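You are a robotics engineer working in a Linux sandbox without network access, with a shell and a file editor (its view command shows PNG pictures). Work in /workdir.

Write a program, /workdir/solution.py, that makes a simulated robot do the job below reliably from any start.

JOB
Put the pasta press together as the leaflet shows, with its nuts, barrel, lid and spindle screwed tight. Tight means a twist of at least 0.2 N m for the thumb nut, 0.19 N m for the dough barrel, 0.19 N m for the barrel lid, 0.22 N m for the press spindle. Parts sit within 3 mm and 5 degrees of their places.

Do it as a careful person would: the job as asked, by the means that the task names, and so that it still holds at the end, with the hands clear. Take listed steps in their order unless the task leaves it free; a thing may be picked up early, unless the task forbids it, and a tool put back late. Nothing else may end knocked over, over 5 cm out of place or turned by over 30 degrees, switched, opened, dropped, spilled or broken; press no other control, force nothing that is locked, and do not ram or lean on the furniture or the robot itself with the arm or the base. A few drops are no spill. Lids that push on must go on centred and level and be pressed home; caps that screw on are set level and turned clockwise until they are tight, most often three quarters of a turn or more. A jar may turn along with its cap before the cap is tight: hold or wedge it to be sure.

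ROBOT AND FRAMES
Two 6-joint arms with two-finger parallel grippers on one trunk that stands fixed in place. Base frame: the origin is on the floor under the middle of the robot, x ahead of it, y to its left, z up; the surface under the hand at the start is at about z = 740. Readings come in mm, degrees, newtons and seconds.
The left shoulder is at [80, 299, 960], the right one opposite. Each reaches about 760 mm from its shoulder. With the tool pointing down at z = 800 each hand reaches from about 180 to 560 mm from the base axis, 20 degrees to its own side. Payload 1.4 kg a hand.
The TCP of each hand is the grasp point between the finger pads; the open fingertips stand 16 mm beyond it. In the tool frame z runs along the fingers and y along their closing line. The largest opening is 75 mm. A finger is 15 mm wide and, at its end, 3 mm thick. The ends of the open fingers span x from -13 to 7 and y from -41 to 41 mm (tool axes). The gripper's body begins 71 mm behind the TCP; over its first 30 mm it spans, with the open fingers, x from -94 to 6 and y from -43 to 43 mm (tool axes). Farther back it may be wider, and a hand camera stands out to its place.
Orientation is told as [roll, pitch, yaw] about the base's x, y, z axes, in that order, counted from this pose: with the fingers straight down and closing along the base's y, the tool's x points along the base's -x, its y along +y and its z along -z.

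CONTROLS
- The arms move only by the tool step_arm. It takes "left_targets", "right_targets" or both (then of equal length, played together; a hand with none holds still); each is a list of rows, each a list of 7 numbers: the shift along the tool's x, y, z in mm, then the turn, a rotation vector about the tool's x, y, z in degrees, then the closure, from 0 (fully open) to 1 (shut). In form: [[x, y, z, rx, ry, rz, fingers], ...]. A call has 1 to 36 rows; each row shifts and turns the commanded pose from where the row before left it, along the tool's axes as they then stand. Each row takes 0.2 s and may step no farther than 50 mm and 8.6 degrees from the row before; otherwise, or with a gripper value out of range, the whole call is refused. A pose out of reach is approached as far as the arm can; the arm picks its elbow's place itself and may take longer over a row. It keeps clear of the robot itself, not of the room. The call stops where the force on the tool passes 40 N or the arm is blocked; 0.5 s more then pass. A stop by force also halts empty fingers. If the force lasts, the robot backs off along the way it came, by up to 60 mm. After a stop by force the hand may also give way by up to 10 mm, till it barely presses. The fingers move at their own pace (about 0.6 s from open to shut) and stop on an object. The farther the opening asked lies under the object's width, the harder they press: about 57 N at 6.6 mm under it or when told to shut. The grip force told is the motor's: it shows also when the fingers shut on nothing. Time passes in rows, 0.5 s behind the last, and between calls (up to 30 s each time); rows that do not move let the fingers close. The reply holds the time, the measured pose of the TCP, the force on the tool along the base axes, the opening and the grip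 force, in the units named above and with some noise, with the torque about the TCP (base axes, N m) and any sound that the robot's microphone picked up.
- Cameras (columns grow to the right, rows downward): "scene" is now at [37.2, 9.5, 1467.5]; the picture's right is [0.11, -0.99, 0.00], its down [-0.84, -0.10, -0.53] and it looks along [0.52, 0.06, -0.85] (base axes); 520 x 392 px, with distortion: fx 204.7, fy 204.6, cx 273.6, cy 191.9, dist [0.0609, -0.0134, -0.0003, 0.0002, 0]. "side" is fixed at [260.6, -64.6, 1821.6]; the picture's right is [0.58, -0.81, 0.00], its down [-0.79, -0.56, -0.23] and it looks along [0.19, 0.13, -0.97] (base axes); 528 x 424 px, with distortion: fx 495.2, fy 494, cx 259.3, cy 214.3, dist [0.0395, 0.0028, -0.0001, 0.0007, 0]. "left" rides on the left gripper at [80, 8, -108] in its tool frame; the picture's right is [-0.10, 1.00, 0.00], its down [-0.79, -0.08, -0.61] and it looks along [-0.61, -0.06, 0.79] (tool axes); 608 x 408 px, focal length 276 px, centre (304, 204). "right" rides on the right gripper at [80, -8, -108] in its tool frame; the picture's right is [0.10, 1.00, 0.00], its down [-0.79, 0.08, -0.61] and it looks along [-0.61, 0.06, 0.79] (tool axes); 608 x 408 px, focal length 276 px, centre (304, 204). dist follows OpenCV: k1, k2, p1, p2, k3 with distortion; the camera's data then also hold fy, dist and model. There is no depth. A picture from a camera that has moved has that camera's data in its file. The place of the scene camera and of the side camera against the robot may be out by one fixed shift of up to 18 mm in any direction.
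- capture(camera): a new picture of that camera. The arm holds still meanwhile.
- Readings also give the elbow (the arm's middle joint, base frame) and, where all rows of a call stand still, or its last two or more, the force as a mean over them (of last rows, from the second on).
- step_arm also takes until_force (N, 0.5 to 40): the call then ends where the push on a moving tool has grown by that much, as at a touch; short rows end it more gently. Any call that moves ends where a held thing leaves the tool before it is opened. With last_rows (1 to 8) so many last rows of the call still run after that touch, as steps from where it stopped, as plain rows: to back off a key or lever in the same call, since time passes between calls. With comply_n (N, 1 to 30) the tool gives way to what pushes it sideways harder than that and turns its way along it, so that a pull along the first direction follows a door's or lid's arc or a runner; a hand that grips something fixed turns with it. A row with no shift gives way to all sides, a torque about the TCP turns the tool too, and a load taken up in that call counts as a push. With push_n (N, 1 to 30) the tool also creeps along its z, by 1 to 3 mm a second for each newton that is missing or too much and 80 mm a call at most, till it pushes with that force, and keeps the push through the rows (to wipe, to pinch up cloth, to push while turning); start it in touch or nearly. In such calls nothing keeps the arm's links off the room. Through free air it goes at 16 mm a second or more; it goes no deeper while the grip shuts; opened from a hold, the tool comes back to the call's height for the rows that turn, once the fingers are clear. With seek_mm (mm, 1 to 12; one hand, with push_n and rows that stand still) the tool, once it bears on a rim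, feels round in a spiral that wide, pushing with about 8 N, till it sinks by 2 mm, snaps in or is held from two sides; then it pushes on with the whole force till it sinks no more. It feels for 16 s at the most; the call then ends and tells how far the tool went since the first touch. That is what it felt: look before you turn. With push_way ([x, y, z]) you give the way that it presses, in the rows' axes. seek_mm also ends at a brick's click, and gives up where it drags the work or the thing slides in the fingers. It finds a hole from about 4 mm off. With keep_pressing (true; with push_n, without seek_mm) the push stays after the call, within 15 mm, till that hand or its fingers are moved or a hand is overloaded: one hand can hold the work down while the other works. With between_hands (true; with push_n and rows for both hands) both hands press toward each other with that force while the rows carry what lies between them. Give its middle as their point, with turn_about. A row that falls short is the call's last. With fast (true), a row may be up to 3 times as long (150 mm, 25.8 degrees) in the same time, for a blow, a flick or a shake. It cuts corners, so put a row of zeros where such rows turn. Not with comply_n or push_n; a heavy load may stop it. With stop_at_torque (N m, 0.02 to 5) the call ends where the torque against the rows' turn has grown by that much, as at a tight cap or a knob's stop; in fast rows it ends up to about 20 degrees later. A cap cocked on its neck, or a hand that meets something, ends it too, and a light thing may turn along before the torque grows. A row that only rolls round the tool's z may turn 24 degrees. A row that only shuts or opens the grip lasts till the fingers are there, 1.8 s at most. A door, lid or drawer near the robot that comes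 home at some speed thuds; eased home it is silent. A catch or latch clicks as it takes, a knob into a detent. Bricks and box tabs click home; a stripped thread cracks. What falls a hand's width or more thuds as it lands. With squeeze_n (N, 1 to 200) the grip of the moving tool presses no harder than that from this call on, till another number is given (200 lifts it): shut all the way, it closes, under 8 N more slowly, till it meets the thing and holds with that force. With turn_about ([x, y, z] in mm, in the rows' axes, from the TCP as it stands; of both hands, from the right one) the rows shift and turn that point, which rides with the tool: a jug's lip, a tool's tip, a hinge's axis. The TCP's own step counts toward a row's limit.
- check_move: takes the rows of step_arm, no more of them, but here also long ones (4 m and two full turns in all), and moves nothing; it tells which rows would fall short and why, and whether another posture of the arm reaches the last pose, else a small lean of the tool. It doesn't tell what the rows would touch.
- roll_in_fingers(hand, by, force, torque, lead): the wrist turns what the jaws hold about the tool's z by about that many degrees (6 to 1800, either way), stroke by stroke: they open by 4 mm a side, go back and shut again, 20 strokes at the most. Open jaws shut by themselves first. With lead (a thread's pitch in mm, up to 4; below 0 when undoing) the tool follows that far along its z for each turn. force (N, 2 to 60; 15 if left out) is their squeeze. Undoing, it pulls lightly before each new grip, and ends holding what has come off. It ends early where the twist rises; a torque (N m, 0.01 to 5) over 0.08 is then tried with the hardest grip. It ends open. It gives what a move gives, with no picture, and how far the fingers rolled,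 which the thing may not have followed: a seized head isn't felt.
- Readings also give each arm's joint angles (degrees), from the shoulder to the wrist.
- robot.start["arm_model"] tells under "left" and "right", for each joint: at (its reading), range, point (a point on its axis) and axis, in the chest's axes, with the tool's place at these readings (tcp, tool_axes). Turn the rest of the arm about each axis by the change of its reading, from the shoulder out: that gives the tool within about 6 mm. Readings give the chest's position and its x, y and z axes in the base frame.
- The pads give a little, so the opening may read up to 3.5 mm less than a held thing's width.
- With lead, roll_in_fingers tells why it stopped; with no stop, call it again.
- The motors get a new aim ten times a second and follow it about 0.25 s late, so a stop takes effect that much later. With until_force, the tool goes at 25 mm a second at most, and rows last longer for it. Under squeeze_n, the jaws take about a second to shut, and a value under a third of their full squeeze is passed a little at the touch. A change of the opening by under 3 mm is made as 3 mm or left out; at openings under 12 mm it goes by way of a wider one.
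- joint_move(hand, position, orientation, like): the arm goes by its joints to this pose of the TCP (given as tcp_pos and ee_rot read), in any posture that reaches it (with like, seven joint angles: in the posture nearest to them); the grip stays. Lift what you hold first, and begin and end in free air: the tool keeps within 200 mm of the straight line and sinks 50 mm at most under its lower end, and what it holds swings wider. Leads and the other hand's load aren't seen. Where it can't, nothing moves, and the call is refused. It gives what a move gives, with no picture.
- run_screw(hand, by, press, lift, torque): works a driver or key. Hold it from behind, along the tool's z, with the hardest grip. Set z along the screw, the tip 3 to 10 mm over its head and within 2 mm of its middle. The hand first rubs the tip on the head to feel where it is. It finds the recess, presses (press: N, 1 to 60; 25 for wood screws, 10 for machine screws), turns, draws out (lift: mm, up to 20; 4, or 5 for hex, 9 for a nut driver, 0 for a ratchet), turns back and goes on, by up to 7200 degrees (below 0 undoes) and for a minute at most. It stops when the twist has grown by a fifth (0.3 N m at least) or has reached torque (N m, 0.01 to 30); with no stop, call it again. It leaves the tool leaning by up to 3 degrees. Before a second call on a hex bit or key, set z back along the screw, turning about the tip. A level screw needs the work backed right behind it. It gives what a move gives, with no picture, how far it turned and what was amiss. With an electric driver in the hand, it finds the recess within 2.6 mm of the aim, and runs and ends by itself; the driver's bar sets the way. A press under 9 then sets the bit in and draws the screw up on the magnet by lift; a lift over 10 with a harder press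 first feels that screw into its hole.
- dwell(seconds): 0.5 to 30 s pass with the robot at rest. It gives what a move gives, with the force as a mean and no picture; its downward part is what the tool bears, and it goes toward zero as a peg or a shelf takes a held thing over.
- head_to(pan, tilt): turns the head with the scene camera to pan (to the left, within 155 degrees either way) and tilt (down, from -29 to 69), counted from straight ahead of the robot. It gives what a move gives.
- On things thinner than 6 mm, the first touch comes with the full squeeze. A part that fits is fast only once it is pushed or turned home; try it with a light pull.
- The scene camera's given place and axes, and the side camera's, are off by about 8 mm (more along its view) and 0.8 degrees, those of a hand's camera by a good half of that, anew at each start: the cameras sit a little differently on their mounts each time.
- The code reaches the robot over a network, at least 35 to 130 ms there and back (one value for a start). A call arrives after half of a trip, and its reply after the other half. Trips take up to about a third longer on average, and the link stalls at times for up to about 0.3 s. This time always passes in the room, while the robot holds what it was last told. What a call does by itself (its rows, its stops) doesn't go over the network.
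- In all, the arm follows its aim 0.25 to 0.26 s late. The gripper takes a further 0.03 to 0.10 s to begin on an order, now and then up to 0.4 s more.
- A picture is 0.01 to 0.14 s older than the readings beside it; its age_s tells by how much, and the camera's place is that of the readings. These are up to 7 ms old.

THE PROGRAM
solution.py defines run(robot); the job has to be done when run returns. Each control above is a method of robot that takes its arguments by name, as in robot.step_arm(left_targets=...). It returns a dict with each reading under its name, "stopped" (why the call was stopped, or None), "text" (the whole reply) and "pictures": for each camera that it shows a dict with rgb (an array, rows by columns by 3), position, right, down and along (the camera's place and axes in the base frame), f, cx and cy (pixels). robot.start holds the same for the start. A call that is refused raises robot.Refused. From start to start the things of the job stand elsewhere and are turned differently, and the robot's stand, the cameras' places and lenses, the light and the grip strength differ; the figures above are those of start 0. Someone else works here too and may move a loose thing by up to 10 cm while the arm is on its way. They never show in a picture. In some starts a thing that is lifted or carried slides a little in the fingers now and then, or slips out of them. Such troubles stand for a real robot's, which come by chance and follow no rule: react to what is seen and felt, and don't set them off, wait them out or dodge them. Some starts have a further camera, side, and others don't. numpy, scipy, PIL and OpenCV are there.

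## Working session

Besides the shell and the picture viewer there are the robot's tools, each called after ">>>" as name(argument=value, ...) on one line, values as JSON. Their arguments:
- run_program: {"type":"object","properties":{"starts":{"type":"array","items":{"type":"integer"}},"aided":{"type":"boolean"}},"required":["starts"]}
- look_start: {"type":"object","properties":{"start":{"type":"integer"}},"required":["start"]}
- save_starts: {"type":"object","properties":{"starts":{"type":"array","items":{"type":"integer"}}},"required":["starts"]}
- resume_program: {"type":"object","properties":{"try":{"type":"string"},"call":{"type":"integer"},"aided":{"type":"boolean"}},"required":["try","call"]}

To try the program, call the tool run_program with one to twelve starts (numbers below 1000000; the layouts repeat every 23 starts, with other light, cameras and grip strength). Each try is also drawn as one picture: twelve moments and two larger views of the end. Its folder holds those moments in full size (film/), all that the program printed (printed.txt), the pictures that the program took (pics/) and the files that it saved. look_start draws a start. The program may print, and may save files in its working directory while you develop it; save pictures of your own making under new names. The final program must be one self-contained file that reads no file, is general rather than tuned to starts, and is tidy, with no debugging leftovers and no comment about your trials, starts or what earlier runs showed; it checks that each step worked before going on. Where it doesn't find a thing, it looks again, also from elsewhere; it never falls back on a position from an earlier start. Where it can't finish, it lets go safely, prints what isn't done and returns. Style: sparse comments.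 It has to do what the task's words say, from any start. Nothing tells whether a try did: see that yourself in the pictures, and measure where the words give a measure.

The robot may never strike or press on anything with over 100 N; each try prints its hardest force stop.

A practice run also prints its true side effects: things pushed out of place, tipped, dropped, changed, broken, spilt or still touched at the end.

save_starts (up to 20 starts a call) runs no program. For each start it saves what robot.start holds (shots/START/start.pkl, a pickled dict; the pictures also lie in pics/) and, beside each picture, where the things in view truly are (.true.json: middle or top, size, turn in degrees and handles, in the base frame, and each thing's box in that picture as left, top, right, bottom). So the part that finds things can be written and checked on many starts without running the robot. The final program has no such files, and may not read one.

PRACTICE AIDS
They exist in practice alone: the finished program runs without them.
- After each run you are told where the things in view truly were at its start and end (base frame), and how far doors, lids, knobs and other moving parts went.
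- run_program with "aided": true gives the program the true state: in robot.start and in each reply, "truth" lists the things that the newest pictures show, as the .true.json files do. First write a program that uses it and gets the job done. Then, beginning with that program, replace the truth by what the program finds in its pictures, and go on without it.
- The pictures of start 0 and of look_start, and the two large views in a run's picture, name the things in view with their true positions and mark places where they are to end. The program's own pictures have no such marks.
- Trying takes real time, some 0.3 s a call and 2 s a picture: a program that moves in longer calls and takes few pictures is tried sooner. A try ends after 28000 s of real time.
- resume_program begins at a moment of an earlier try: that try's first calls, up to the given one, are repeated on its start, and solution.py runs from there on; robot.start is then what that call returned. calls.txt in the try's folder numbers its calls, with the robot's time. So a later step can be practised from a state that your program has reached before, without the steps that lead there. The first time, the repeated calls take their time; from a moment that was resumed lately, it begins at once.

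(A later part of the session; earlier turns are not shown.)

```bash
cd /workdir/dev; cat src/h_job.py
```

```text
# ---------------------------------------------------------------- the job

ORDER = ["dish"] + ["leg"] * 3 + ["plate"] + ["nut"] * 3 + ["die", "barrel", "piston", "lid", "spindle"]
TIGHT = .65  # N m as read, with up to a third of it lost in the wrist's friction


class Job(Hands):
    def seat(self, kind, rod):
        """The frame of a part that is in its place."""
        world = self.world
        T = world.pose(world.one("base")) @ shift(*(RODS[rod] if kind in ("leg", "nut") else (0, 0)), PARTS[kind].seat)
        under = dict(die="plate", barrel="plate", piston="barrel", lid="barrel", spindle="lid").get(kind)
        if under:
            T[:2, 3] = world.pose(world.one(under))[:2, 3]
        return T

    def within(self, thing, height):
        """Whether a part stands upright in its place, or up to some height over it."""
        T = self.world.pose(thing)
        off = T[:3, 3] - self.seat(thing.kind, thing.rod)[:3, 3]
        return norm(off[:2]) < 2.8 and -3 < off[2] < height + 2.3 and lean(T) < 4.5

    def fix(self, thing, yaw=0, height=0):
        """Notes that a part is on the press."""
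        base = self.world.one("base")
        T = frame(rz(yaw), self.seat(thing.kind, thing.rod)[:3, 3] + height * UP)
        self.world.place(thing, inv(self.world.pose(base)) @ T, [.4, .4, .5, .2, .2, 3 * (thing.shape.period > 0)], base)

    def plan(self, things):
        """The easiest move of one of these like parts to a place that is free."""
        kind, moves = things[0].kind, []
        rods = sorted(set(range(World.COUNTS[kind])) - {t.rod for t in self.world.all(kind) if t.fitted})
        seats = [self.seat(kind, rod) for rod in rods]
        for arm, thing in product(self.arms, things):
            move = plan_move(arm, thing, seats, plan_takes(arm, thing, TILTS[:1] if kind in TURNED_IN else TILTS))
            moves.append(move._replace(cost=move.cost + .3 * (arm is not self.active)))
        move = min(moves, key=lambda m: (m.cost, self.world.pose(m.thing)[0, 3]))
        move.thing.rod = next(rod for rod, seat in zip(rods, seats) if seat is move.target)
        return move

    def over(self, move, height):
        """The tool's frame that has the held part's foot at a height over the mouth of its place."""
        thing, part = move.thing, PARTS[move.thing.kind]
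        return self.carrying(move, raised(self.seat(thing.kind, thing.rod), part.mouth - part.seat + height))

    def foot(self, arm):
        """Where the held part's foot is, seen from the mouth of its place."""
        thing, part = arm.held, PARTS[arm.held.kind]
        mouth = self.seat(thing.kind, thing.rod)[:3, 3] + UP * (part.mouth - part.seat)
        return (arm.tool() @ self.world.local(thing))[:3, 3] - mouth

    def entered(self, arm):
        *off, height = self.foot(arm)
        return norm(off) < 12 and height < (-3.5 if arm.held.kind in TURNED_IN else -7.5)

    def check_both(self, arm):
        """Makes sure of the held part and of the press under it."""
        base = self.world.one("base")
        self.check_hold(arm)
        if base.match is not None and base.match < .35:
            raise Setback("the base is not where it was")

    def line_up(self, move, offset):
        arm, thing = move.arm, move.thing
        for count in range(4):
            self.check_both(arm)
            q = arm.q
            if arm.settle(shift(*offset, 0) @ self.over(move, 0), self.world.local(thing)[:3, 3], across=.9, along=2.5,
                          twist=.7 if thing.kind == "plate" else 12, dip=5) and (count or q is arm.q):
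                return

    def enter(self, move):
        """Lowers the held part into the mouth of its place; if it lands on the rim, tries round about."""
        world, arm, thing = self.world, move.arm, move.thing
        arm.travel(self.over(move, 22))
        world.loosen(world.one("base"), [.5, .5, 0, 0, 0, .3])
        self.check_both(arm)
        for offset in [(0, 0), (0, 0), *circle(2, 6)[[0, 3, 1, 4, 2, 5]]]:
            arm.glide(self.over(move, 6), step=8)
            self.line_up(move, offset)
            TRACE("before", self.foot(arm))
            arm.dip(self.foot(arm)[2] + 8)
            TRACE("peck", thing.kind, offset, self.foot(arm), "lean", lean(arm.tool() @ world.local(thing)), arm.aim - arm.q)
            if thing.kind == "dish":
                return
            roll = arm.q[5]
            if thing.kind in TURNED_IN:
                self.stroke(arm, thing, self.over(move, -11), 16)
                self.check_hold(arm)
            elif self.foot(arm)[2] > -8:
                arm.dip(12)
            TRACE("then", self.foot(arm))
            if self.entered(arm):
                return
            if thing.kind in TURNED_IN:
                arm.follow(arm.arc(arm.tool(), self.seat(thing.kind, thing.rod)[:3, 3], roll - arm.q[5], 16), fast=True)
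                arm.glide(raised(arm.tool(), 10))
        raise Setback(f"the {thing.kind} does not go in")

    def slide_home(self, move):
        arm, part = move.arm, PARTS[move.thing.kind]
        while (depth := -self.foot(arm)[2]) < part.guided - 3:
            arm.glide(self.over(move, -min(depth + 20, part.guided)), step=7)
            TRACE("slide", self.foot(arm), arm.aim - arm.q)
            if -self.foot(arm)[2] < depth + 2:
                break
        if part.guided == part.mouth - part.seat:
            arm.dip(np.clip(self.foot(arm)[2] + part.guided + 3, 2, 12))
            TRACE("home", self.foot(arm), arm.aim - arm.q)

    def insert(self, things):
        """Takes one of these like parts and sets it in its place, or on its thread."""
        move = self.plan(things)
        for _ in range(3):
            if move.cost < (4.5 if move.thing.kind in TURNED_IN else 8):
                break
            self.set_aside(move.thing, [min((1, -1), key=lambda side: reach(side, move.target[:2, 3]))])
            move = self.plan([move.thing])
        arm, thing = move.arm, move.thing
        TRACE("INSERT", thing.kind, thing.rod, move.cost, arm.name, move.take, move.put)
        if move.cost == np.inf:
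            raise Setback(f"there is no way to put the {thing.kind} in")
        self.take(move)
        self.enter(move)
        height = THREADS[thing.kind].length if thing.kind in THREADS else 0
        if thing.kind in TURNED_IN:
            arm.held = None
            self.fix(thing, 0, height - 1)
        else:
            self.slide_home(move)
            self.fix(thing, heading(self.let_go(arm)[:, 0]), height)
            self.withdraw(arm, 40 if height else 65)
        return thing

    def stroke(self, arm, thing, start, step):
        """Grips a part and turns it as far as the wrist goes; tells whether it got tight."""
        axis = self.seat(thing.kind, thing.rod)[:3, 3]
        out = heading(axis - shoulder(arm.side))
        for _ in range(4):
            left = wrap(heading(-arm.tool()[:, 0]) - out) + THREADS[thing.kind].sweep
            start = spun(start, axis, wrap(heading(-start[:, 0]) - heading(-arm.tool()[:, 0])))
            stopped = left > 4 and arm.follow(arm.arc(start, axis, left, step), opening=0 if arm.opening else None,
                                              fast=True, stop_at_torque=.25 + step / 80)
            TRACE("stroke", apply(arm.tool(), PINCH) - axis, arm.q[5], arm.aim - arm.q, arm.moment, arm.gap)
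            if left > 4 and not arm.grips():
                raise Setback(f"the fingers missed the {thing.kind}")
            if not stopped:
                break
            if self.tighten(arm, axis):
                return True
        return False

    @staticmethod
    def tighten(arm, axis):
        """Turns on in small steps; tells whether the twist rose well over what is asked."""
        start = arm.tool()
        for angle in range(3, 36, 2):
            if arm.q[5] > HIGHEST[5] - 8:
                break
            arm.follow([arm.near(spun(start, axis, angle))])
            TRACE("tighten", angle, arm.aim - arm.q, arm.moment, arm.gap)
            if arm.moment[2] > TIGHT:
                return True
            if arm.moment[2] < .27 and angle > 6:
                break
        return False

    def first_grip(self, arm, thing):
        """The grip with which a stroke begins; on the spindle, the fingers lie beside the handle."""
        T = self.world.pose(thing)
        out = heading(T[:3, 3] - shoulder(arm.side))
        aside = wrap(heading(T[:, 0]) - out - 14, 180) + 14 if thing.kind == "spindle" else THREADS[thing.kind].sweep
        return Grip(out + aside, 0, HOLDS[thing.kind][0])

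    def come_over(self, thing):
        """Brings the upright fingers round a part that sits on its thread."""
        def room(arm):
            foot = self.world.pose(thing)[:3, 3]
            grip = Grip(heading(foot - shoulder(arm.side)), 0, HOLDS[thing.kind][0])
            return min(spare(arm.joints(grip_frame(foot, grip))), 6) + (arm is self.active)

        self.sight(self.active, thing, .5)
        arm = max(self.arms, key=room)
        self.come_to(arm, thing, self.first_grip(arm, thing), far=36)

    def screw(self, thing):
        """Turns a part that sits on its thread, stroke by stroke, till it is tight."""
        world, kind, thread, hold = self.world, thing.kind, THREADS[thing.kind], HOLDS[thing.kind][0]
        if self.active.opening:
            self.come_over(thing)
        arm, seat, bias = self.active, self.seat(kind, thing.rod)[:3, 3], np.zeros(3)
        out, advance = heading(seat - shoulder(arm.side)), thread.pitch * thread.sweep / 180

        def height():
            return world.pose(thing)[2, 3] - seat[2]

        def start():
            return grip_frame(seat + height() * UP, self.first_grip(arm, thing))

        for count in range(int(thread.length / advance) + 8):
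            if not arm.opening:
                end = shift(*bias) @ start()
                back = wrap(heading(-arm.tool()[:, 0]) - out) - wrap(heading(-end[:, 0]) - out)
                first = raised(spun(end, seat, -back), thread.lift)
                path = arm.arc(first, seat, back, 16)
                if thread.lift:
                    path = [arm.near(first)] * 2 + path + [path[-1], arm.near(end)]
                arm.follow(path, opening=hold.opening, fast=True)
                bias = np.clip(bias - .6 * (arm.tool() - start())[:3, 3], -6, 6)
                TRACE("back", count, height(), (arm.tool() - start())[:3, 3], arm.q[5])
                if count % 4 == 0:
                    world.loosen(thing, [0, 0, 1.5, 0, 0, 0])
                    self.look(arm, thing)
                    TRACE("   seen", height(), "truth", TRUTH(kind))
                arm.settle(start(), PINCH, across=3.5, along=2.5, twist=8, tilt=2.5, tries=4)
            ahead = heading(world.pose(thing)[:, 0]) - heading(arm.tool()[:, 0])
            tight = self.stroke(arm, thing, start(), 16 if height() > (1.6 if count else 4.5) else 8)
            self.fix(thing, heading(arm.tool()[:, 0]) + ahead, 0 if tight else max(height() - advance, 0))
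            if tight:
                arm.relax()
                arm.grip(hold.opening)
                self.withdraw(arm, 50)
                return
        raise Setback(f"the {kind} does not get tight")

    def put_in(self, kind):
        """Puts the next part of a kind in its place, from wherever it is, and checks that it sits."""
        world = self.world
        if not any(leg.fitted for leg in world.all("leg")):
            self.bring_base()
        things = [t for t in world.all(kind) if not t.fitted]
        thing = next((t for t in things if t.parent), None)
        if not (thing and self.within(thing, THREADS[kind].length + 3 if kind in THREADS else 0)):
            thing = self.insert([thing] if thing else things)
        CHECKPOINT(self, "inserted")
        if kind in THREADS:
            self.screw(thing)
        world.loosen(thing, [.7, .7, 2, 1.5, 1.5, 0])
        self.look(self.active, thing)
        TRACE("CHECK", kind, thing.match, world.local(thing)[:3, 3], lean(world.local(thing)), "truth", TRUTH(kind), TRUTH("base"))
        if not (seen(thing, .62) and self.within(thing, 0) or self.inspect(thing) and self.within(thing, 0)):
            raise Setback(f"the {kind} does not sit right")
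        if kind not in ("plate", "dish"):
            self.fix(thing, heading(world.pose(thing)[:, 0]))
        thing.fitted = True
        TRACE("FITTED", kind, thing.match, world.local(thing)[:3, 3], "truth", TRUTH(kind), TRUTH("base"))
        CHECKPOINT(self, kind)

    def refind(self, thing):
        """A part that was last near its place is first looked for there."""
        if thing.kind in ORDER:
            T = self.world.pose(thing)
            off = T[:3, 3] - self.seat(thing.kind, thing.rod)[:3, 3]
            if norm(off[:2]) < 15:
                length = THREADS[thing.kind].length if thing.kind in THREADS else 0
                self.fix(thing, heading(T[:, 0]), np.clip(off[2], 0, length) if thing.parent else length)
                if self.inspect(thing):
                    return
        super().refind(thing)

    def free_hand(self):
        """A part that is already in the mouth of its place is left there."""
        arm = self.active
        if arm.held and self.entered(arm):
            arm.sync()
            self.let_go(arm)
        super().free_hand()

    def recover(self):
        """Frees the hand, finds the press and the part in work again, and stands up what has toppled."""
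        world, base = self.world, self.world.one("base")
        self.free_hand()
        if self.busy:
            middle = np.r_[world.pose(base)[:2, 3], TABLE + 50]
            if not (base.known and any(seen(base, .55) for _ in islice(self.views(middle, 190), 2))):
                self.refind(base)
            if self.busy is not base and not self.busy.fitted:
                self.refind(self.busy)
        for thing in loose_things(world):
            self.stand_up(thing)

    def find_all(self):
        world, pics = self.world, self.survey()
        if self.free is None:
            calibrate(world, pics)
            if world.one("base").known:
                self.free = free_table(world, pics)
        else:
            self.pick_out(pics)
        missing = {t.kind for t in world.things if not t.known and t.kind in HOLDS}
        TRACE("FOUND", [(t.kind, world.pose(t)[:2, 3].round()) for t in world.things if t.known])
        if missing:
            raise Setback("not found: " + ", ".join(sorted(missing)))

    def persist(self, step, *arguments):
        """Does a step, and anew after a setback."""
        for attempt in range(9):
            try:
                if attempt:
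                    self.recover()
                return step(*arguments)
            except Setback as setback:
                print("Setback:", setback)
                TRACE("SETBACK", setback)
        raise Setback("too many setbacks")

    def assemble(self):
        for arm in self.arms:
            arm.sync()
            arm.follow([inverse(arm.side, station(arm.side, *PARK))])
        self.persist(self.find_all)
        CHECKPOINT(self, "surveyed")
        self.persist(self.bring_base)
        for kind in ORDER:
            self.persist(self.put_in, kind)

    def retire(self):
        """Leaves the hands empty and clear."""
        for _ in range(3):
            try:
                if self.active:
                    self.free_hand()
                    self.active.travel(station(self.active.side, *PARK))
                return
            except Setback as setback:
                print("Setback:", setback)


def run(robot):
    job = Job(robot)
    try:
        job.assemble()
    except Setback as setback:
        print("Stopping:", setback)
    finally:
        job.retire()
        left = [t.kind for t in job.world.things if t.kind in ORDER and not t.fitted]
        print("Not done: " + ", ".join(left) if left else "The pasta press is put together.")
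```

```bash
cd /workdir/dev; cat src/a_geometry.py src/b_shapes.py
```

```text
"""Assembles the pasta press with the two arms, guided by the hand cameras. Units: mm, degrees."""
from collections import namedtuple
from functools import cache
from itertools import islice, product

import cv2
import numpy as np
from numpy.linalg import norm
from scipy.optimize import least_squares
from scipy.spatial.transform import Rotation

TABLE = 740.0
SIDES = {"left": 1, "right": -1}
UP = np.array([0.0, 0.0, 1.0])


class Setback(Exception):
    """A step did not work."""


# ---------------------------------------------------------------- frames

def turn(vector):
    return cv2.Rodrigues(np.radians(np.asarray(vector, float)))[0]


def turn_of(R):
    return Rotation.from_matrix(R).as_rotvec(degrees=True)


def rx(angle):
    c, s = np.cos(np.radians(angle)), np.sin(np.radians(angle))
    return np.array([[1, 0, 0], [0, c, -s], [0, s, c]])


def ry(angle):
    c, s = np.cos(np.radians(angle)), np.sin(np.radians(angle))
    return np.array([[c, 0, s], [0, 1, 0], [-s, 0, c]])


def rz(angle):
    c, s = np.cos(np.radians(angle)), np.sin(np.radians(angle))
    return np.array([[c, -s, 0], [s, c, 0], [0, 0, 1]])


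def frame(R=np.eye(3), p=(0, 0, 0)):
    T = np.eye(4)
    T[:3, :3], T[:3, 3] = R, p
    return T


def shift(*p):
    return frame(p=p)


def nudge(six):
    return frame(turn(six[3:]), six[:3])


def inv(T):
    return frame(T[:3, :3].T, -T[:3, :3].T @ T[:3, 3])


def apply(T, points):
    return np.asarray(points, float) @ T[:3, :3].T + T[:3, 3]


def cross(a, b):
    return np.array([a[1] * b[2] - a[2] * b[1], a[2] * b[0] - a[0] * b[2], a[0] * b[1] - a[1] * b[0]])


def heading(v):
    return np.degrees(np.arctan2(v[1], v[0]))


def lean(T):
    return np.degrees(np.arccos(np.clip(T[2, 2], -1, 1)))


def toppled(T):
    return lean(T) > 45


def wrap(angle, period=360):
    return (angle + period / 2) % period - period / 2


@cache
def circle(radius, count, phase=0):
    a = np.radians(phase + 360 * np.arange(count) / count)
    return radius * np.c_[np.cos(a), np.sin(a)]


# ---------------------------------------------------------------- arm kinematics

DOWN = np.diag([-1.0, 1.0, -1.0])
UPPER, FORE, WRIST, HAND = 264.0, np.array([-60.0, 0, 245]), 74.0, np.array([44.0, 0, 166.3])
BEND = np.degrees(np.arctan2(-FORE[0], FORE[2]))
LOWEST, HIGHEST = np.array([-120, -85, BEND + 12, -86, -86, -116]), np.array([120, 115, 170, 86, 86, 116])


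def shoulder(side):
    return np.array([60.0, 300.0 * side, 960.0])


def pointing(yaw, tilt=0):
    """Tool axes with the fingers down, leaning forward by tilt, and turned by yaw."""
    return rz(yaw) @ ry(-tilt) @ DOWN


def links(side, q):
    """The elbow, the two wrist joints and the tool's frame at joint angles q."""
    R = rz(q[0])
    elbow = shoulder(side) + R @ (ry(q[1]) @ [0, 0, UPPER] + [20, 0, 0])
    R = R @ ry(q[1] + q[2])
    first = elbow + R @ FORE
    R = R @ ry(q[3])
    second = first + R[:, 2] * WRIST
    R = R @ rx(q[4]) @ rz(q[5])
    return elbow, first, second, frame(R, second + R @ HAND)


def forward(side, q):
    return links(side, q)[3]


def inverse(side, T):
    """Joint angles for a tool frame, or None beyond the arm's length."""
    w = T[:3, 3] - T[:3, :3] @ HAND - shoulder(side)
    swing = heading(w)
    M = rz(-swing) @ T[:3, :3]
    pitch = np.degrees(np.arctan2(M[0, 2], M[2, 2])) % 360
    aside = -np.degrees(np.arcsin(np.clip(M[1, 2], -1, 1)))
    roll = heading(((ry(pitch) @ rx(aside)).T @ M)[:, 0])
    out = np.hypot(w[0], w[1]) - 20 - WRIST * np.sin(np.radians(pitch))
    up = w[2] - WRIST * np.cos(np.radians(pitch))
    fore = norm(FORE)
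    c = (out ** 2 + up ** 2 - UPPER ** 2 - fore ** 2) / (2 * UPPER * fore)
    if abs(c) > 1:
        return None
    fold = np.arccos(c)
    upper = np.degrees(np.arctan2(out, up) - np.arctan2(fore * np.sin(fold), UPPER + fore * c))
    elbow = np.degrees(fold) + BEND
    return np.array([swing, upper, elbow, pitch - upper - elbow, aside, roll])


def spare(q):
    """How many degrees q keeps from the joint limits."""
    return -99.0 if q is None else min((q - LOWEST).min(), (HIGHEST - q).min())


# An arm's errors: joint offsets, sag, backlash, shoulder place, camera mount and a local rest.
OFFSET, SAG, PLAY, STAND, MOUNT, REST = (slice(0, 6), slice(6, 9), slice(9, 15), slice(15, 21),
                                         slice(21, 27), slice(27, 33))
ERROR_MEAN = np.r_[np.zeros(6), .5, 1.2, 4, .18, .08, .03, .1, .15, .1, 0, 0, 0, 0, -.5, np.zeros(13)]
ERROR_SPREAD = np.r_[.4, .7, .9, 3, 2, 3, .5, 1.2, 3, .06, .06, .05, .2, .08, .25, 10, 6, 5, .3, .5, .3,
                     4, 4, 4, .35, .35, .35, .6, .6, .5, .13, .13, .13]


def levers(q):
    """The arm's weight about its three level joints."""
    own = np.sin(np.radians([q[1], q[1] + q[2] - BEND, q[1] + q[2] + q[3]])) * [.79, .4, .11]
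    return np.cumsum(own[::-1])[::-1]


def true_tool(side, q, lag, errors, rest=1.0):
    """Where the tool truly is when the joints read q and trail their command by lag."""
    q = q + errors[OFFSET] + errors[PLAY] * np.clip(lag / [.4, 1, 1, 1, .6, 1], -1, 1)
    q[1:4] += errors[SAG] * levers(q)
    stand = shift(*shoulder(side)) @ nudge(errors[STAND]) @ shift(*-shoulder(side))
    return stand @ forward(side, q) @ nudge(rest * errors[REST])


def mount(side, errors):
    return frame(rz(90 + 5.6 * side) @ rx(-37.75), [79.9, 7.8 * side, -107.7]) @ nudge(errors[MOUNT])


# ---------------------------------------------------------------- the parts

class Shape:
    """Edges and bulk of a part in its own frame, whose origin is the middle of its foot."""

    def __init__(self, edges, tubes=(), patches=(), period=0):
        self.edges = edges
        self.tubes = tubes      # x, y, inner radius, outer radius, foot, top
        self.patches = patches  # colour, inner radius, outer radius, z
        self.period = period    # the turn after which it looks the same; 0 if round
        self.radius = max((np.hypot(t[0], t[1]) + t[3] for t in tubes), default=0)
        self.core = self.radius if self.radius > 80 else min(self.radius, 33)
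        self.height = max((t[5] for t in tubes), default=0)


# Edges. One that often does not show is faint: its absence counts for little.
Ring = namedtuple("Ring", "radius z sure x y axes half", defaults=[1, 0, 0, np.eye(3), 181])
Bar = namedtuple("Bar", "a b radius sure", defaults=[0, 1])
FAINT = .25


def post(radius, foot, top, sure=1, x=0, y=0):
    return Bar((x, y, foot), (x, y, top), radius, sure)


RODS = circle(66, 3, 90)
HOLES = circle(12.5, 6)
DISC = Shape([Ring(81.6, 11.2), Ring(81.7, 1)], [(0, 0, 0, 81.6, 0, 11.2)], [("red", 40, 78, 12)])
SHAPES = {
    "base": Shape(DISC.edges + [e for x, y in RODS for e in (Ring(3.5, 95, 1, x, y), post(4, 14, 93, 1, x, y))],
                  DISC.tubes + [(x, y, 0, 3.7, 0, 95) for x, y in RODS], DISC.patches, 120),
    "dish": Shape([Ring(49.8, 26), Ring(46.3, 26, FAINT), Ring(45.9, 5.4)],
                  [(0, 0, 46.2, 49.8, 21, 26), (0, 0, 0, 31, 0, 9), (0, 0, 43, 46.2, 6, 21), (0, 0, 0, 45, 6, 9)],
                  [("white", 0, 44, 26)]),
    "leg": Shape([Ring(10.9, 60), Ring(4.5, 60), Ring(10.9, 0), Ring(4.5, 0), post(10.9, 0, 60)],
                 [(0, 0, 0, 10.9, 0, 60)], [("wood", 6, 10, 60), ("dark", 0, 3, 60)]),
    "plate": Shape([Ring(22.7, 17.3), Ring(24.8, 17.3)]
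                   + [e for (x, y), R in zip(RODS, (rz(90), rz(210), rz(330))) for e in (
                       Ring(4.75, 7.8, 1, x, y), Ring(12.9, 7.8, 1, x, y, R, 125), Ring(34, 7.7, 1, 0, 0, R @ rz(180), 41),
                       Bar(R @ [36, 10, 7.8], R @ [57, 10, 7.8]), Bar(R @ [36, -10, 7.8], R @ [57, -10, 7.8]))],
                   [(0, 0, 22.7, 24.8, 0, 17.3), (0, 0, 19, 34, 0, 7.7)]
                   + [(k * x, k * y, 0, r, 0, 7.8) for x, y in RODS for k, r in ((1, 12.9), (.66, 10))],
                   [("steel", 24, 32, 10)], 120),
    "nut": Shape([Ring(13.3, 14), Ring(4.2, 13.8), Ring(13.5, 4.1), Ring(8.9, 0), Ring(4.2, 0), post(13.7, 4, 14, FAINT)],
                 [(0, 0, 0, 13.3, 4, 14), (0, 0, 0, 8.7, 0, 4)], [("brass", 6, 12, 14), ("dark", 0, 2.5, 14)]),
    "die": Shape([Ring(21, 17.5), Ring(21.5, 0), post(21.7, 0, 17, FAINT)]
                 + [Ring(4, z, 1, x, y) for z, holes in ((17.5, HOLES), (0, HOLES[1:])) for x, y in holes],
                 [(0, 0, 0, 21.5, 0, 17.5)], [("brass", 17, 20, 18), ("brass", 0, 7, 18), ("spotted", 11, 14, 18)], 60),
    "barrel": Shape([Ring(22.7, 77), Ring(24.8, 77), Ring(28.7, 67.4, FAINT), Ring(28.6, 0, FAINT), Ring(26, 0, FAINT),
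                     post(29, 0, 68, FAINT), post(25.3, 68, 77, FAINT)],
                    [(0, 0, 22.7, 25, 8, 77), (0, 0, 25, 28.7, 0, 67.4)],
                    [("steel", 23, 26, 77), ("dark", 0, 19, 77)]),
    "piston": Shape([Ring(21.8, 19.3), Ring(22, 0), Ring(6, 40.3, FAINT), post(7, 20, 40), post(22, 0, 19)],
                    [(0, 0, 0, 21.8, 0, 19.3), (0, 0, 0, 6.5, 0, 40.3)], [("white", 0, 19, 20)]),
    "lid": Shape([Ring(29, 16), Ring(28.9, 0), Ring(5.5, 21), Ring(12, 21.2, FAINT), Ring(11.9, 16.4, FAINT),
                  Ring(25.5, 0, FAINT), post(29, 0, 16)],
                 [(0, 0, 0, 29, 0, 16), (0, 0, 0, 12, 0, 21)], [("red", 8, 26, 16)]),
    "spindle": Shape([Ring(11.7, 55), Ring(13.4, 35.2, FAINT), Ring(9, 27.3, FAINT), Ring(4.2, .8, FAINT),
                      post(13.4, 36, 54, FAINT), post(8.9, 28, 36, FAINT), post(4.6, 1, 28)]
                     + [Bar((13 * s, 0, 45), (32 * s, 0, 45), 6) for s in (1, -1)]
                     + [Ring(5.9, 45, FAINT, 31.7 * s, 0, ry(90)) for s in (1, -1)],
                     [(0, 0, 0, 4.3, 0, 28), (0, 0, 0, 9, 27.3, 36), (0, 0, 0, 13.2, 35.2, 53), (0, 0, 0, 11.7, 53, 55)]
                     + [(x, 0, 0, 5.5, 40, 50) for x in (-26.5, -17, 17, 26.5)], [("steel", 0, 10, 55)], 180),
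    "holder": Shape([Ring(5.7, 30), Ring(27.6, 28.5), Ring(27.6, 0)], [(0, 0, 0, 27.6, 0, 28.5)],
                    [("wood", 9, 25, 30), ("dark", 0, 3.5, 30)]),
}

# How far from upright each part can come to rest after a fall.
TIPS = dict(leg=(90,), nut=(90, 180), die=(90, 180), barrel=(90, 180), piston=(90, 126, 180), lid=(90, 180),
            spindle=(90,))


def resting(shape, xy, yaw=0, tip=0, floor=TABLE):
    """The frame of a part that rests with its middle over xy, its top tipped toward the heading yaw."""
    R = rz(yaw) @ ry(tip) @ rz(90 * (tip > 0))
    lowest = min(z * R[2, 2] - outer * norm(R[:2, 2]) for *_, outer, foot, top in shape.tubes for z in (foot, top))
    return frame(R, [*(xy - R[:2, 2] * shape.height / 2), floor - lowest])


def moved(edge, T):
    if isinstance(edge, Bar):
        return edge._replace(a=apply(T, edge.a), b=apply(T, edge.b))
    x, y, z = apply(T, [edge.x, edge.y, edge.z])
    return edge._replace(x=x, y=y, z=z, axes=T[:3, :3] @ edge.axes)


def tubes_at(shape, T):
    """The bulk of a shape at T, as upright tubes."""
    if toppled(T):
        middle = apply(T, UP * shape.height / 2)
        return [(*middle[:2], 0, np.hypot(shape.radius, shape.height / 2), TABLE, 2 * middle[2] - TABLE + 5)]
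    return [(*apply(T, [x, y, 0])[:2], inner, outer, T[2, 3] + foot, T[2, 3] + top)
            for x, y, inner, outer, foot, top in shape.tubes]


# A finger's corners in the tool frame; y counts outward from its pad.
FINGER = np.array([[8.2, 0, 11.4], [7.3, 2.4, 13.3], [5, 1.7, 16.5], [-2.1, 0, 16.5], [-4, 2, 16.5], [-17.9, 0, -2],
                   [-47.8, 0, -48], [8.5, 0, -64], [8.9, 6.4, -16], [9.1, 21.8, -53], [8, 23.5, -64]])


def finger_edges(gap):
    ends = [(FINGER[1], FINGER[8]), (FINGER[8], FINGER[9]), (FINGER[0], FINGER[1])]
    if gap > 60:
        ends += [(FINGER[3], FINGER[5]), (FINGER[5], FINGER[6])]
    return Shape([Bar(*(np.array(pair) + [0, gap / 2, 0]) * [1, s, 1]) for pair in ends for s in (1, -1)])


def hidden(points, eye, tubes, skin=.35):
    """Which points the tubes hide from the eye."""
    out = np.zeros(len(points), bool)
    d = eye - points
    dz = np.where(abs(d[:, 2]) < 1e-6, 1e-6, d[:, 2])
    a = (d[:, :2] ** 2).sum(1) + 1e-9
    for x, y, inner, outer, foot, top in tubes:
        p = points[:, :2] - [x, y]
        t0, t1 = (foot + skin - points[:, 2]) / dz, (top - skin - points[:, 2]) / dz
        b, c = (p * d[:, :2]).sum(1), (p ** 2).sum(1)
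        root = np.sqrt(np.maximum(b * b - a * (c - (outer - skin) ** 2), 0))
        enter = np.maximum(np.maximum(np.minimum(t0, t1), (-b - root) / a), 0)
        leave = np.minimum(np.minimum(np.maximum(t0, t1), (root - b) / a), 1)
        hit = enter < leave
        if inner:
            far = np.maximum(c + 2 * b * enter + a * enter ** 2, c + 2 * b * leave + a * leave ** 2)
            hit &= far > (inner + skin) ** 2
        out |= hit
    return out


def trace(edge, eye, step):
    """Points about a step apart on an edge as seen from the eye, and its directions there."""
    if isinstance(edge, Ring):
        spokes = circle(1, int(np.clip(6.3 * edge.radius / step, 10, 90)))
        spokes = spokes[abs(heading(spokes.T)) < edge.half]
        return edge.radius * spokes @ edge.axes.T[:2] + [edge.x, edge.y, edge.z], spokes[:, ::-1] * [-1, 1] @ edge.axes.T[:2]
    a, way = np.array(edge.a, float), np.subtract(edge.b, edge.a)
    axis = way / norm(way)
    off = eye - a - axis * ((eye - a) @ axis)
    if norm(off) < 1.5 * edge.radius + 1:
        return np.zeros((2, 0, 3))
    count = np.clip(norm(way) * norm(off) / norm(eye - a) / step, 2, 20)
    along, c = a + np.linspace(0, 1, int(count) + 2)[1:-1, None] * way, edge.radius / norm(off)
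    points = np.vstack([along + c * (c * off + s * np.sqrt(1 - c * c) * cross(axis, off)) for s in (1, -1)[:1 + (c > 0)]])
    return points, np.tile(axis, (len(points), 1))


def outline(shape, eye, step):
    """The points of a shape's edges that the eye sees, their directions, and how sure they are to show."""
    points, ways = zip(*(trace(edge, eye, step) for edge in shape.edges))
    sure = np.repeat([edge.sure for edge in shape.edges], [len(p) for p in points])
    points, ways = np.concatenate(points), np.concatenate(ways)
    shown = ~hidden(points, eye, shape.tubes)
    return points[shown], ways[shown], sure[shown]
```

```bash
cd /workdir/dev; cat src/c_vision.py
```

```text
# ---------------------------------------------------------------- pictures

MAP_CORNER, MAP_SIZE, CELL = np.array([110.0, -690.0]), (375, 640), 2.0
SCATTER = np.random.default_rng(0).normal(size=(1200, 6))


def ramp(value, low, high):
    return np.clip((value - low) / (high - low), 0, 1)


def graded(fits, sure):
    """The mean of how well each point of an outline fits; faint points count where they show."""
    return fits.sum(-1) / np.maximum(fits, sure).sum(-1)


class Picture:
    """A hand camera's picture with the readings of its arm."""

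    def __init__(self, shot, side, q, lag, gap):
        self.side, self.q, self.lag, self.gap = side, q, lag, gap
        self.f, self.centre = shot["f"], np.array([shot["cx"], shot["cy"]]) - .5
        self.image = cv2.GaussianBlur(np.float32(shot["rgb"][:300]), (0, 0), .7)  # below lies the gripper
        dx, dy = (cv2.Sobel(self.image, -1, i, 1 - i, scale=1 / 8) for i in (1, 0))
        self.slopes = np.dstack([(dx * dx).sum(2), (dx * dy).sum(2), (dy * dy).sum(2)])
        self.camera = self.on_tool = self.clear = self.maps = None

    def prepare(self, camera, on_tool):
        self.camera, self.on_tool = camera, on_tool
        fingers = np.zeros(self.image.shape[:2], np.uint8)
        for s in (1, -1):
            corners = self.pixels(apply(inv(on_tool), (FINGER + [0, self.gap / 2, 0]) * [1, s, 1]))
            for part in (corners[:9], corners[6:]):
                cv2.fillConvexPoly(fingers, cv2.convexHull(np.round(part).astype(np.int32)), 1)
        self.clear = 1 - cv2.dilate(fingers, np.ones((7, 7), np.uint8))
        self.clear[-3:] = self.clear[:3] = self.clear[:, :3] = self.clear[:, -3:] = 0

    def colour(self, name):
        """How much each pixel is of that colour, from 0 to 255, judged against the table's."""
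        if self.maps is None:
            log = np.log(self.image + 8)
            tones = np.dstack([log[..., 0] - log[..., 1], log[..., 2] - log[..., 1], log[..., 1]])
            wooden = (tones[..., 0] - tones[..., 1] > .22) & (tones[..., 1] < -.1) & (self.clear > 0)
            a, b, light = cv2.split(tones - np.median(tones[wooden] if wooden.any() else tones[0], 0))
            grey = ramp(b - a, .2, .4)
            maps = dict(red=ramp(a, .15, .35), steel=grey * ramp(light, -1.3, -.9), white=grey * ramp(light, -.2, .05),
                        brass=ramp(-b - 1.4 * a, .12, .25), dark=ramp(-light, .2, .55),
                        spotted=ramp(cv2.morphologyEx(light, cv2.MORPH_BLACKHAT, np.ones((15, 15))), .2, .5),
                        wood=ramp(-np.hypot(a, b), -.2, -.1) * ramp(light, -.6, -.35))
            maps["spotted"] = cv2.dilate(maps["spotted"], np.ones((3, 3)))
            self.maps = {key: np.uint8(255 * value) for key, value in maps.items()}
        return self.maps[name]

    def from_above(self, image, z):
        """The picture laid on the level plane at height z, in the cells of the table's map."""
        back = inv(self.camera) @ shift(*MAP_CORNER, z) @ np.diag([CELL, CELL, 1, 1])
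        K = np.array([[self.f, 0, self.centre[0]], [0, self.f, self.centre[1]], [0, 0, 1]])
        flat = cv2.warpPerspective(image, K @ back[:3, [1, 0, 3]], MAP_SIZE[::-1],
                                   flags=cv2.INTER_LINEAR | cv2.WARP_INVERSE_MAP)
        depth = back[2, 0] * np.arange(MAP_SIZE[0])[:, None] + back[2, 1] * np.arange(MAP_SIZE[1]) + back[2, 3]
        return np.float32(flat) * ((depth > 30) & (depth < 600))

    def pixels(self, X):
        return X[..., :2] / np.maximum(X[..., 2:], 1) * self.f + self.centre

    def on_plane(self, pixel, z):
        ray = self.camera[:3, :3] @ np.r_[(pixel - self.centre) / self.f, 1]
        return self.camera[:3, 3] + ray * (z - self.camera[2, 3]) / min(ray[2], -1e-3)

    @staticmethod
    def sample(image, u):
        if not u.size:
            return np.zeros(u.shape[:-1] + image.shape[2:], image.dtype)
        grid = np.clip(u, -999, 9999).astype(np.float32).reshape(-1, u.shape[-2], 2)
        return cv2.remap(image, grid, None, cv2.INTER_LINEAR).reshape(u.shape[:-1] + image.shape[2:])

    def visible(self, X, blockers):
        shown = (X[:, 2] > 30) & (self.sample(self.clear, self.pixels(X)) > 0)
        for shape, A in blockers:
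            back = inv(A)
            shown &= ~hidden(apply(back, X), back[:3, 3], shape.tubes)
        return shown

    def edges(self, shape, A, blockers=None):
        """The visible outline of a shape at A: camera points, pixels, pixel normals and sureness."""
        points, ways, sure = outline(shape, inv(A)[:3, 3], 3 * norm(A[:3, 3]) / self.f)
        X, ways = apply(A, points), ways @ A[:3, :3].T
        if blockers is not None:
            shown = self.visible(X, blockers)
            X, ways, sure = X[shown], ways[shown], sure[shown]
        u = self.pixels(X)
        t = self.pixels(X + .1 * ways) - u
        return X, u, np.c_[-t[:, 1], t[:, 0]] / (norm(t, axis=1, keepdims=True) + 1e-9), sure

    def support(self, u, n):
        """How well the picture's edges follow each point of an outline, up to 1; u may be a stack of outlines."""
        s = self.sample(self.slopes, u)
        across = s[..., 0] * n[:, 0] ** 2 + 2 * s[..., 1] * n[:, 0] * n[:, 1] + s[..., 2] * n[:, 1] ** 2
        total = s[..., 0] + s[..., 2]
        return (2 * across - total) / (total + 1e-3) * np.sqrt(total) / (np.sqrt(total) + 8)

    def best_shift(self, u, n, sure, spread):
        """The shift of an outline, within the covariance spread, that fits best, and its support."""
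        reach = int(min(3 * np.sqrt(spread.diagonal().max()), 45)) + 1
        grid = np.mgrid[-reach:reach + 1, -reach:reach + 1].reshape(2, -1).T
        far = (grid @ np.linalg.inv(spread) * grid).sum(1)
        grid, far = grid[far <= 10], far[far <= 10]
        thin = slice(None, None, 1 + len(u) * len(grid) // 300000)
        scores = graded(self.support(u[thin] + grid[:, None], n[thin]), sure[thin])
        best = np.argmax(scores - .008 * far)
        return grid[best], scores[best]

    def best_twist(self, u, n, rates, spread):
        """The change of pose, within the covariance spread, that lays an outline best on the picture's edges."""
        thin = slice(None, None, 1 + len(u) // 100)
        u, n, rates = u[thin], n[thin], rates[thin]
        profiles = self.support(u + np.arange(-14, 14.1, .5)[:, None, None] * n, n)
        profiles -= .5 * cv2.blur(profiles, (1, 9))
        values, axes = np.linalg.eigh(spread)
        root, draws = axes * np.sqrt(np.maximum(values, 0)), np.zeros((1, 6))
        for width in (1.3, .6, .3, .15):
            draws = draws[np.arange(len(SCATTER)) % len(draws)] + width * SCATTER
            index = np.clip(np.round(2 * draws @ (rates @ root).T + 28), 0, 56).astype(int)
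            scores = profiles[index, np.arange(len(u))].mean(1) - .002 * (draws ** 2).sum(1)
            draws = draws[np.argsort(-scores)[:int(30 * width)]]
        return root @ draws[0]

    def edge_offsets(self, u, n, width):
        """How far along its normal the nearest strong edge lies from each point, and how clear it is."""
        steps = np.arange(-np.ceil(2.2 * width) - 1.5, np.ceil(2.2 * width) + 1.6, .5)
        colours = self.sample(self.image, u[:, None] + steps[None, :, None] * n[:, None])
        slope = norm(colours[:, 2:] - colours[:, :-2], axis=2)
        peak = (slope[:, 1:-1] >= slope[:, :-2]) & (slope[:, 1:-1] >= slope[:, 2:])
        i, j = np.arange(len(u)), (np.sqrt(slope[:, 1:-1]) * peak * np.exp(-.5 * (steps[2:-2] / width) ** 2)).argmax(1)
        a, b, c = slope[i, j], slope[i, j + 1], slope[i, j + 2]
        offsets = steps[j + 2] + .25 * np.clip((a - c) / np.minimum(a - 2 * b + c, -1e-3), -1, 1)
        return offsets, np.clip((b - 2.5) / (2 + colours.mean((1, 2)) / 13), 0, 1) * peak[i, j]


class Thing:
    def __init__(self, kind, index):
        self.kind, self.shape, self.slot = kind, SHAPES[kind], slice(index, index + 6)
        self.parent = None  # None on the table, a side while held, or the thing it is fixed to
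        self.axes = np.eye(3)
        self.known = self.fitted = False
        self.match, self.rod = None, 0


class World:
    """One Kalman filter over both arms' errors and the places of all things."""
    COUNTS = dict(base=1, dish=1, leg=3, plate=1, nut=3, die=1, barrel=1, piston=1, lid=1, spindle=1, holder=1)

    def __init__(self):
        size = len(ERROR_MEAN)
        self.slots = {1: np.arange(size), -1: np.arange(size, 2 * size)}
        kinds = [kind for kind, count in self.COUNTS.items() for _ in range(count)]
        self.things = [Thing(kind, 2 * size + 6 * i) for i, kind in enumerate(kinds)]
        self.x = np.r_[ERROR_MEAN, ERROR_MEAN, np.zeros(6 * len(kinds))]
        self.P = np.diag(np.r_[ERROR_SPREAD, ERROR_SPREAD, np.zeros(6 * len(kinds))] ** 2)
        self.seen_from = {1: np.zeros(6), -1: np.zeros(6)}
        self.strangers = []  # tubes round whatever else stands on the table

    def all(self, kind):
        return [t for t in self.things if t.kind == kind]

    def one(self, kind):
        return self.all(kind)[0]

    def errors(self, side, x=None):
        return (self.x if x is None else x)[self.slots[side]]

    def kept(self, side, q):
        """The share of the local rest that carries over from the last picture to the posture q."""
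        return .9 * np.exp(-norm(q - self.seen_from[side]) / 25)

    def tool(self, side, q, lag):
        return true_tool(side, q, lag, self.errors(side), self.kept(side, q) / .9)

    def local(self, thing, x=None):
        six = (self.x if x is None else x)[thing.slot]
        return frame(turn(six[3:]) @ thing.axes, six[:3])

    def pose(self, thing, x=None):
        T = self.local(thing, x)
        return self.pose(thing.parent, x) @ T if isinstance(thing.parent, Thing) else T

    def place(self, thing, T, spread, parent=None):
        thing.parent, thing.axes, thing.known = parent, T[:3, :3].copy(), True
        self.x[thing.slot] = np.r_[T[:3, 3], 0, 0, 0]
        self.P[thing.slot] = self.P[:, thing.slot] = 0
        self.loosen(thing, spread)

    def stand(self, thing, xy, yaw, spread, yaw_spread=5):
        self.place(thing, frame(rz(yaw), [xy[0], xy[1], TABLE]),
                   [spread, spread, .1, .03, .03, yaw_spread if thing.shape.period else 0])

    def lay(self, thing, T, spread):
        """Notes that a thing is loose at T, be it toppled or perched on the press."""
        if toppled(T) or T[2, 3] > TABLE + 8:
            self.place(thing, T, [spread, spread, 1, 2, 2, 4])
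        else:
            self.stand(thing, T[:2, 3], heading(T[:, 0]), spread)

    def with_riders(self, thing):
        """One shape for a thing and all that is fixed to it."""
        parts = [(thing.shape, np.eye(4))] + [(t.shape, self.local(t)) for t in self.things if t.parent is thing and t.known]
        if len(parts) == 1:
            return thing.shape
        return Shape([moved(edge, T) for shape, T in parts for edge in shape.edges],
                     [tube for shape, T in parts for tube in tubes_at(shape, T)], thing.shape.patches, 360)

    def loosen(self, thing, spread):
        self.P[thing.slot, thing.slot] += np.diag(np.square(spread))

    def doubt(self, share):
        """Takes back some certainty before the same pictures are used again."""
        for slot in self.slots.values():
            self.P[slot, slot] += (share * ERROR_SPREAD) ** 2

    def cameras(self, pic, x):
        errors = self.errors(pic.side, x)
        on_tool = mount(pic.side, errors)
        return true_tool(pic.side, pic.q, pic.lag, errors) @ on_tool, on_tool

    def in_camera(self, thing, cameras, x):
        """A thing's frame as the camera has it; None stands for the fingers."""
        if thing is None:
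            return inv(cameras[1])
        return inv(cameras[thing.parent in (1, -1)]) @ self.pose(thing, x)

    def twists(self, pic, things, x):
        """For each thing, how its place before the camera changes with the filter's state."""
        here = self.cameras(pic, x)
        moved = [(i, self.cameras(pic, x + .01 * (np.arange(len(x)) == i))) for i in self.slots[pic.side]]
        out = {}
        for thing in things:
            B, back = np.zeros((6, len(x))), inv(self.in_camera(thing, here, x))
            own = [t for t in (thing, getattr(thing, "parent", None)) if isinstance(t, Thing)]
            changes = [(i, self.in_camera(thing, c, x)) for i, c in moved]
            changes += [(i, self.in_camera(thing, here, x + .01 * (np.arange(len(x)) == i)))
                        for t in own for i in range(t.slot.start, t.slot.stop)]
            for i, A in changes:
                D = A @ back
                B[:, i] = np.r_[D[:3, 3], (D[2, 1] - D[1, 2]) / 2, (D[0, 2] - D[2, 0]) / 2, (D[1, 0] - D[0, 1]) / 2] * 100
            out[thing] = B
        return out

    def scene(self, pic, x=None):
        """The frames of the known things before the camera."""
        cameras = (pic.camera, pic.on_tool) if x is None else self.cameras(pic, x)
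        frames = {t: self.in_camera(t, cameras, x) for t in self.things
                  if t.known and t.parent != -pic.side and getattr(t.parent, "known", True)}
        return {t: A for t, A in frames.items() if A[2, 3] > 20}

    @staticmethod
    def blockers(frames, A, shape, but=None):
        def near(t, B):
            apart = norm(cross(A[:3, 3], B[:3, 3])) / max(norm(A[:3, 3]), norm(B[:3, 3]))
            return apart < shape.radius + shape.height + t.shape.radius + t.shape.height
        return [(t.shape, B) for t, B in frames.items() if t is not but and near(t, B)]

    def find_heading(self, pic, thing):
        """Turns a thing about its axis to where it fits the picture best."""
        pic.prepare(*self.cameras(pic, self.x))
        A = self.in_camera(thing, (pic.camera, pic.on_tool), self.x)
        blockers = self.blockers(self.scene(pic), A, thing.shape, thing)

        def support(angle):
            _, u, n, sure = pic.edges(thing.shape, A @ frame(rz(angle)), blockers)
            if len(u) < 8:
                return 0
            step, _ = pic.best_shift(u, n, sure, np.eye(2) * (1.5 * pic.f / A[2, 3]) ** 2)
            return (pic.support(u + step, n) - .1).sum() - abs(angle) / 45

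        half = thing.shape.period // 2
        thing.axes = thing.axes @ rz(max(range(-half, half + 1, 3), key=support))

    def observe(self, pic):
        """Fits the known things to a picture. Each thing's match tells how well it fits, None if unseen."""
        rest = self.slots[pic.side][REST]
        kept = self.kept(pic.side, pic.q)
        self.x[rest] *= kept
        self.P[rest] *= kept
        self.P[:, rest] *= kept
        self.P[rest, rest] += (1 - kept ** 2) * ERROR_SPREAD[REST] ** 2
        self.seen_from[pic.side] = pic.q
        pic.prepare(*self.cameras(pic, self.x))
        for thing in self.things:
            thing.match = None
        frames = self.scene(pic)
        shown = [t for t, A in frames.items()
                 if A[2, 3] < 650 and len(pic.edges(t.shape, A, self.blockers(frames, A, t.shape, t))[0]) >= 12]
        shown.sort(key=lambda t: -t.shape.radius / norm(frames[t][:3, 3]))
        if not any(t.parent == pic.side for t in self.things):
            shown.insert(0, None)
        while shown:
            x, P, matches = self.fit(pic, shown)
            for thing in filter(None, shown):
                thing.match = matches[thing]
            poor = [t for t in shown if matches[t] < .5]
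            if not poor:
                self.x, self.P = x, P
                break
            shown.remove(min(poor, key=matches.get))
        pic.prepare(*self.cameras(pic, self.x))

    def reconsider(self, pic, thing, spread):
        """Fits a picture again with a thing's place in doubt; keeps the result if it is clearly better."""
        x, P, matches = self.x.copy(), self.P.copy(), {t: t.match for t in self.things}
        self.loosen(thing, spread)
        self.observe(pic)
        if (thing.match or 0) < max((matches[thing] or 0) + .07, .5):
            self.x, self.P = x, P
            for t in self.things:
                t.match = matches[t]

    def outlines(self, pic, things, x):
        frames, cameras = self.scene(pic, x), self.cameras(pic, x)
        for thing in things:
            A = self.in_camera(thing, cameras, x)
            if thing is None:
                edges = pic.edges(finger_edges(pic.gap), A)
                yield thing, *(values[edges[1][:, 1] < 290] for values in edges)
            else:
                yield thing, *pic.edges(thing.shape, A, self.blockers(frames, A, thing.shape, thing))

    def fit(self, pic, things):
        def rates(X, n):
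            G = np.c_[n * pic.f / X[:, 2:], -(n * X[:, :2]).sum(1) * pic.f / X[:, 2] ** 2]
            return np.c_[G, np.cross(X, G)]

        x, P, twists = self.x.copy(), self.P.copy(), self.twists(pic, things, self.x)
        for thing, B in twists.items():
            _, X, u, n, sure = next(self.outlines(pic, [thing], x))
            if len(X) < 8:
                continue
            J = rates(np.tile(X.mean(0), (2, 1)), np.eye(2)) @ B
            spread = J @ P @ J.T
            if spread.trace() > 18:
                step, support = pic.best_shift(u, n, sure, spread)
                if support > .15:
                    gain = P @ J.T @ np.linalg.inv(spread + 4 * np.eye(2))
                    x, P = x + gain @ step, P - gain @ J @ P
                    _, X, u, n, sure = next(self.outlines(pic, [thing], x))
            G, spread = rates(X, n), B @ P @ B.T
            if len(X) >= 8 and (G @ spread * G).sum(1).mean() > .5:
                H = 15 * G.T @ G / len(G)
                gain = P @ B.T @ np.linalg.inv(np.eye(6) + H @ spread) @ H
                x, P = x + gain @ pic.best_twist(u, n, G, spread), P - gain @ B @ P
        matches = dict.fromkeys(things, 0.0)
        for width in (1.8, 1.3, 1):
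            lines = [(t, rates(X, n) @ twists[t], *pic.edge_offsets(u, n, width), sure)
                     for t, X, u, n, sure in self.outlines(pic, things, x) if len(X) >= 8]
            if not lines:
                break
            J, e = np.vstack([line[1] for line in lines]), np.concatenate([line[2] for line in lines])
            # Neighbouring points share their errors, so a thing counts as a few points only.
            w = np.concatenate([line[3] * line[4] ** .5 * min(1, 25 / line[4].sum()) for line in lines]) / (.45 * width) ** 2
            used = np.flatnonzero(abs(J).sum(0))
            J, before = J[:, used], (x - self.x)
            change = before
            for _ in range(3):
                W = w / (1 + ((e - J @ (change - before)[used]) / (.6 * width)) ** 2)
                H = J.T @ (J * W[:, None])
                gain = self.P[:, used] @ np.linalg.inv(np.eye(len(used)) + H @ self.P[np.ix_(used, used)])
                change = gain @ (J.T @ (W * (e + J @ before[used])))
            x, P = self.x + change, self.P - gain @ H @ self.P[used]
            for thing, Jt, et, wt, sure in lines:
                matches[thing] = graded(wt * (abs(et - Jt @ (change - before)) < 1), sure)
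        return x, (P + P.T) / 2, matches
```

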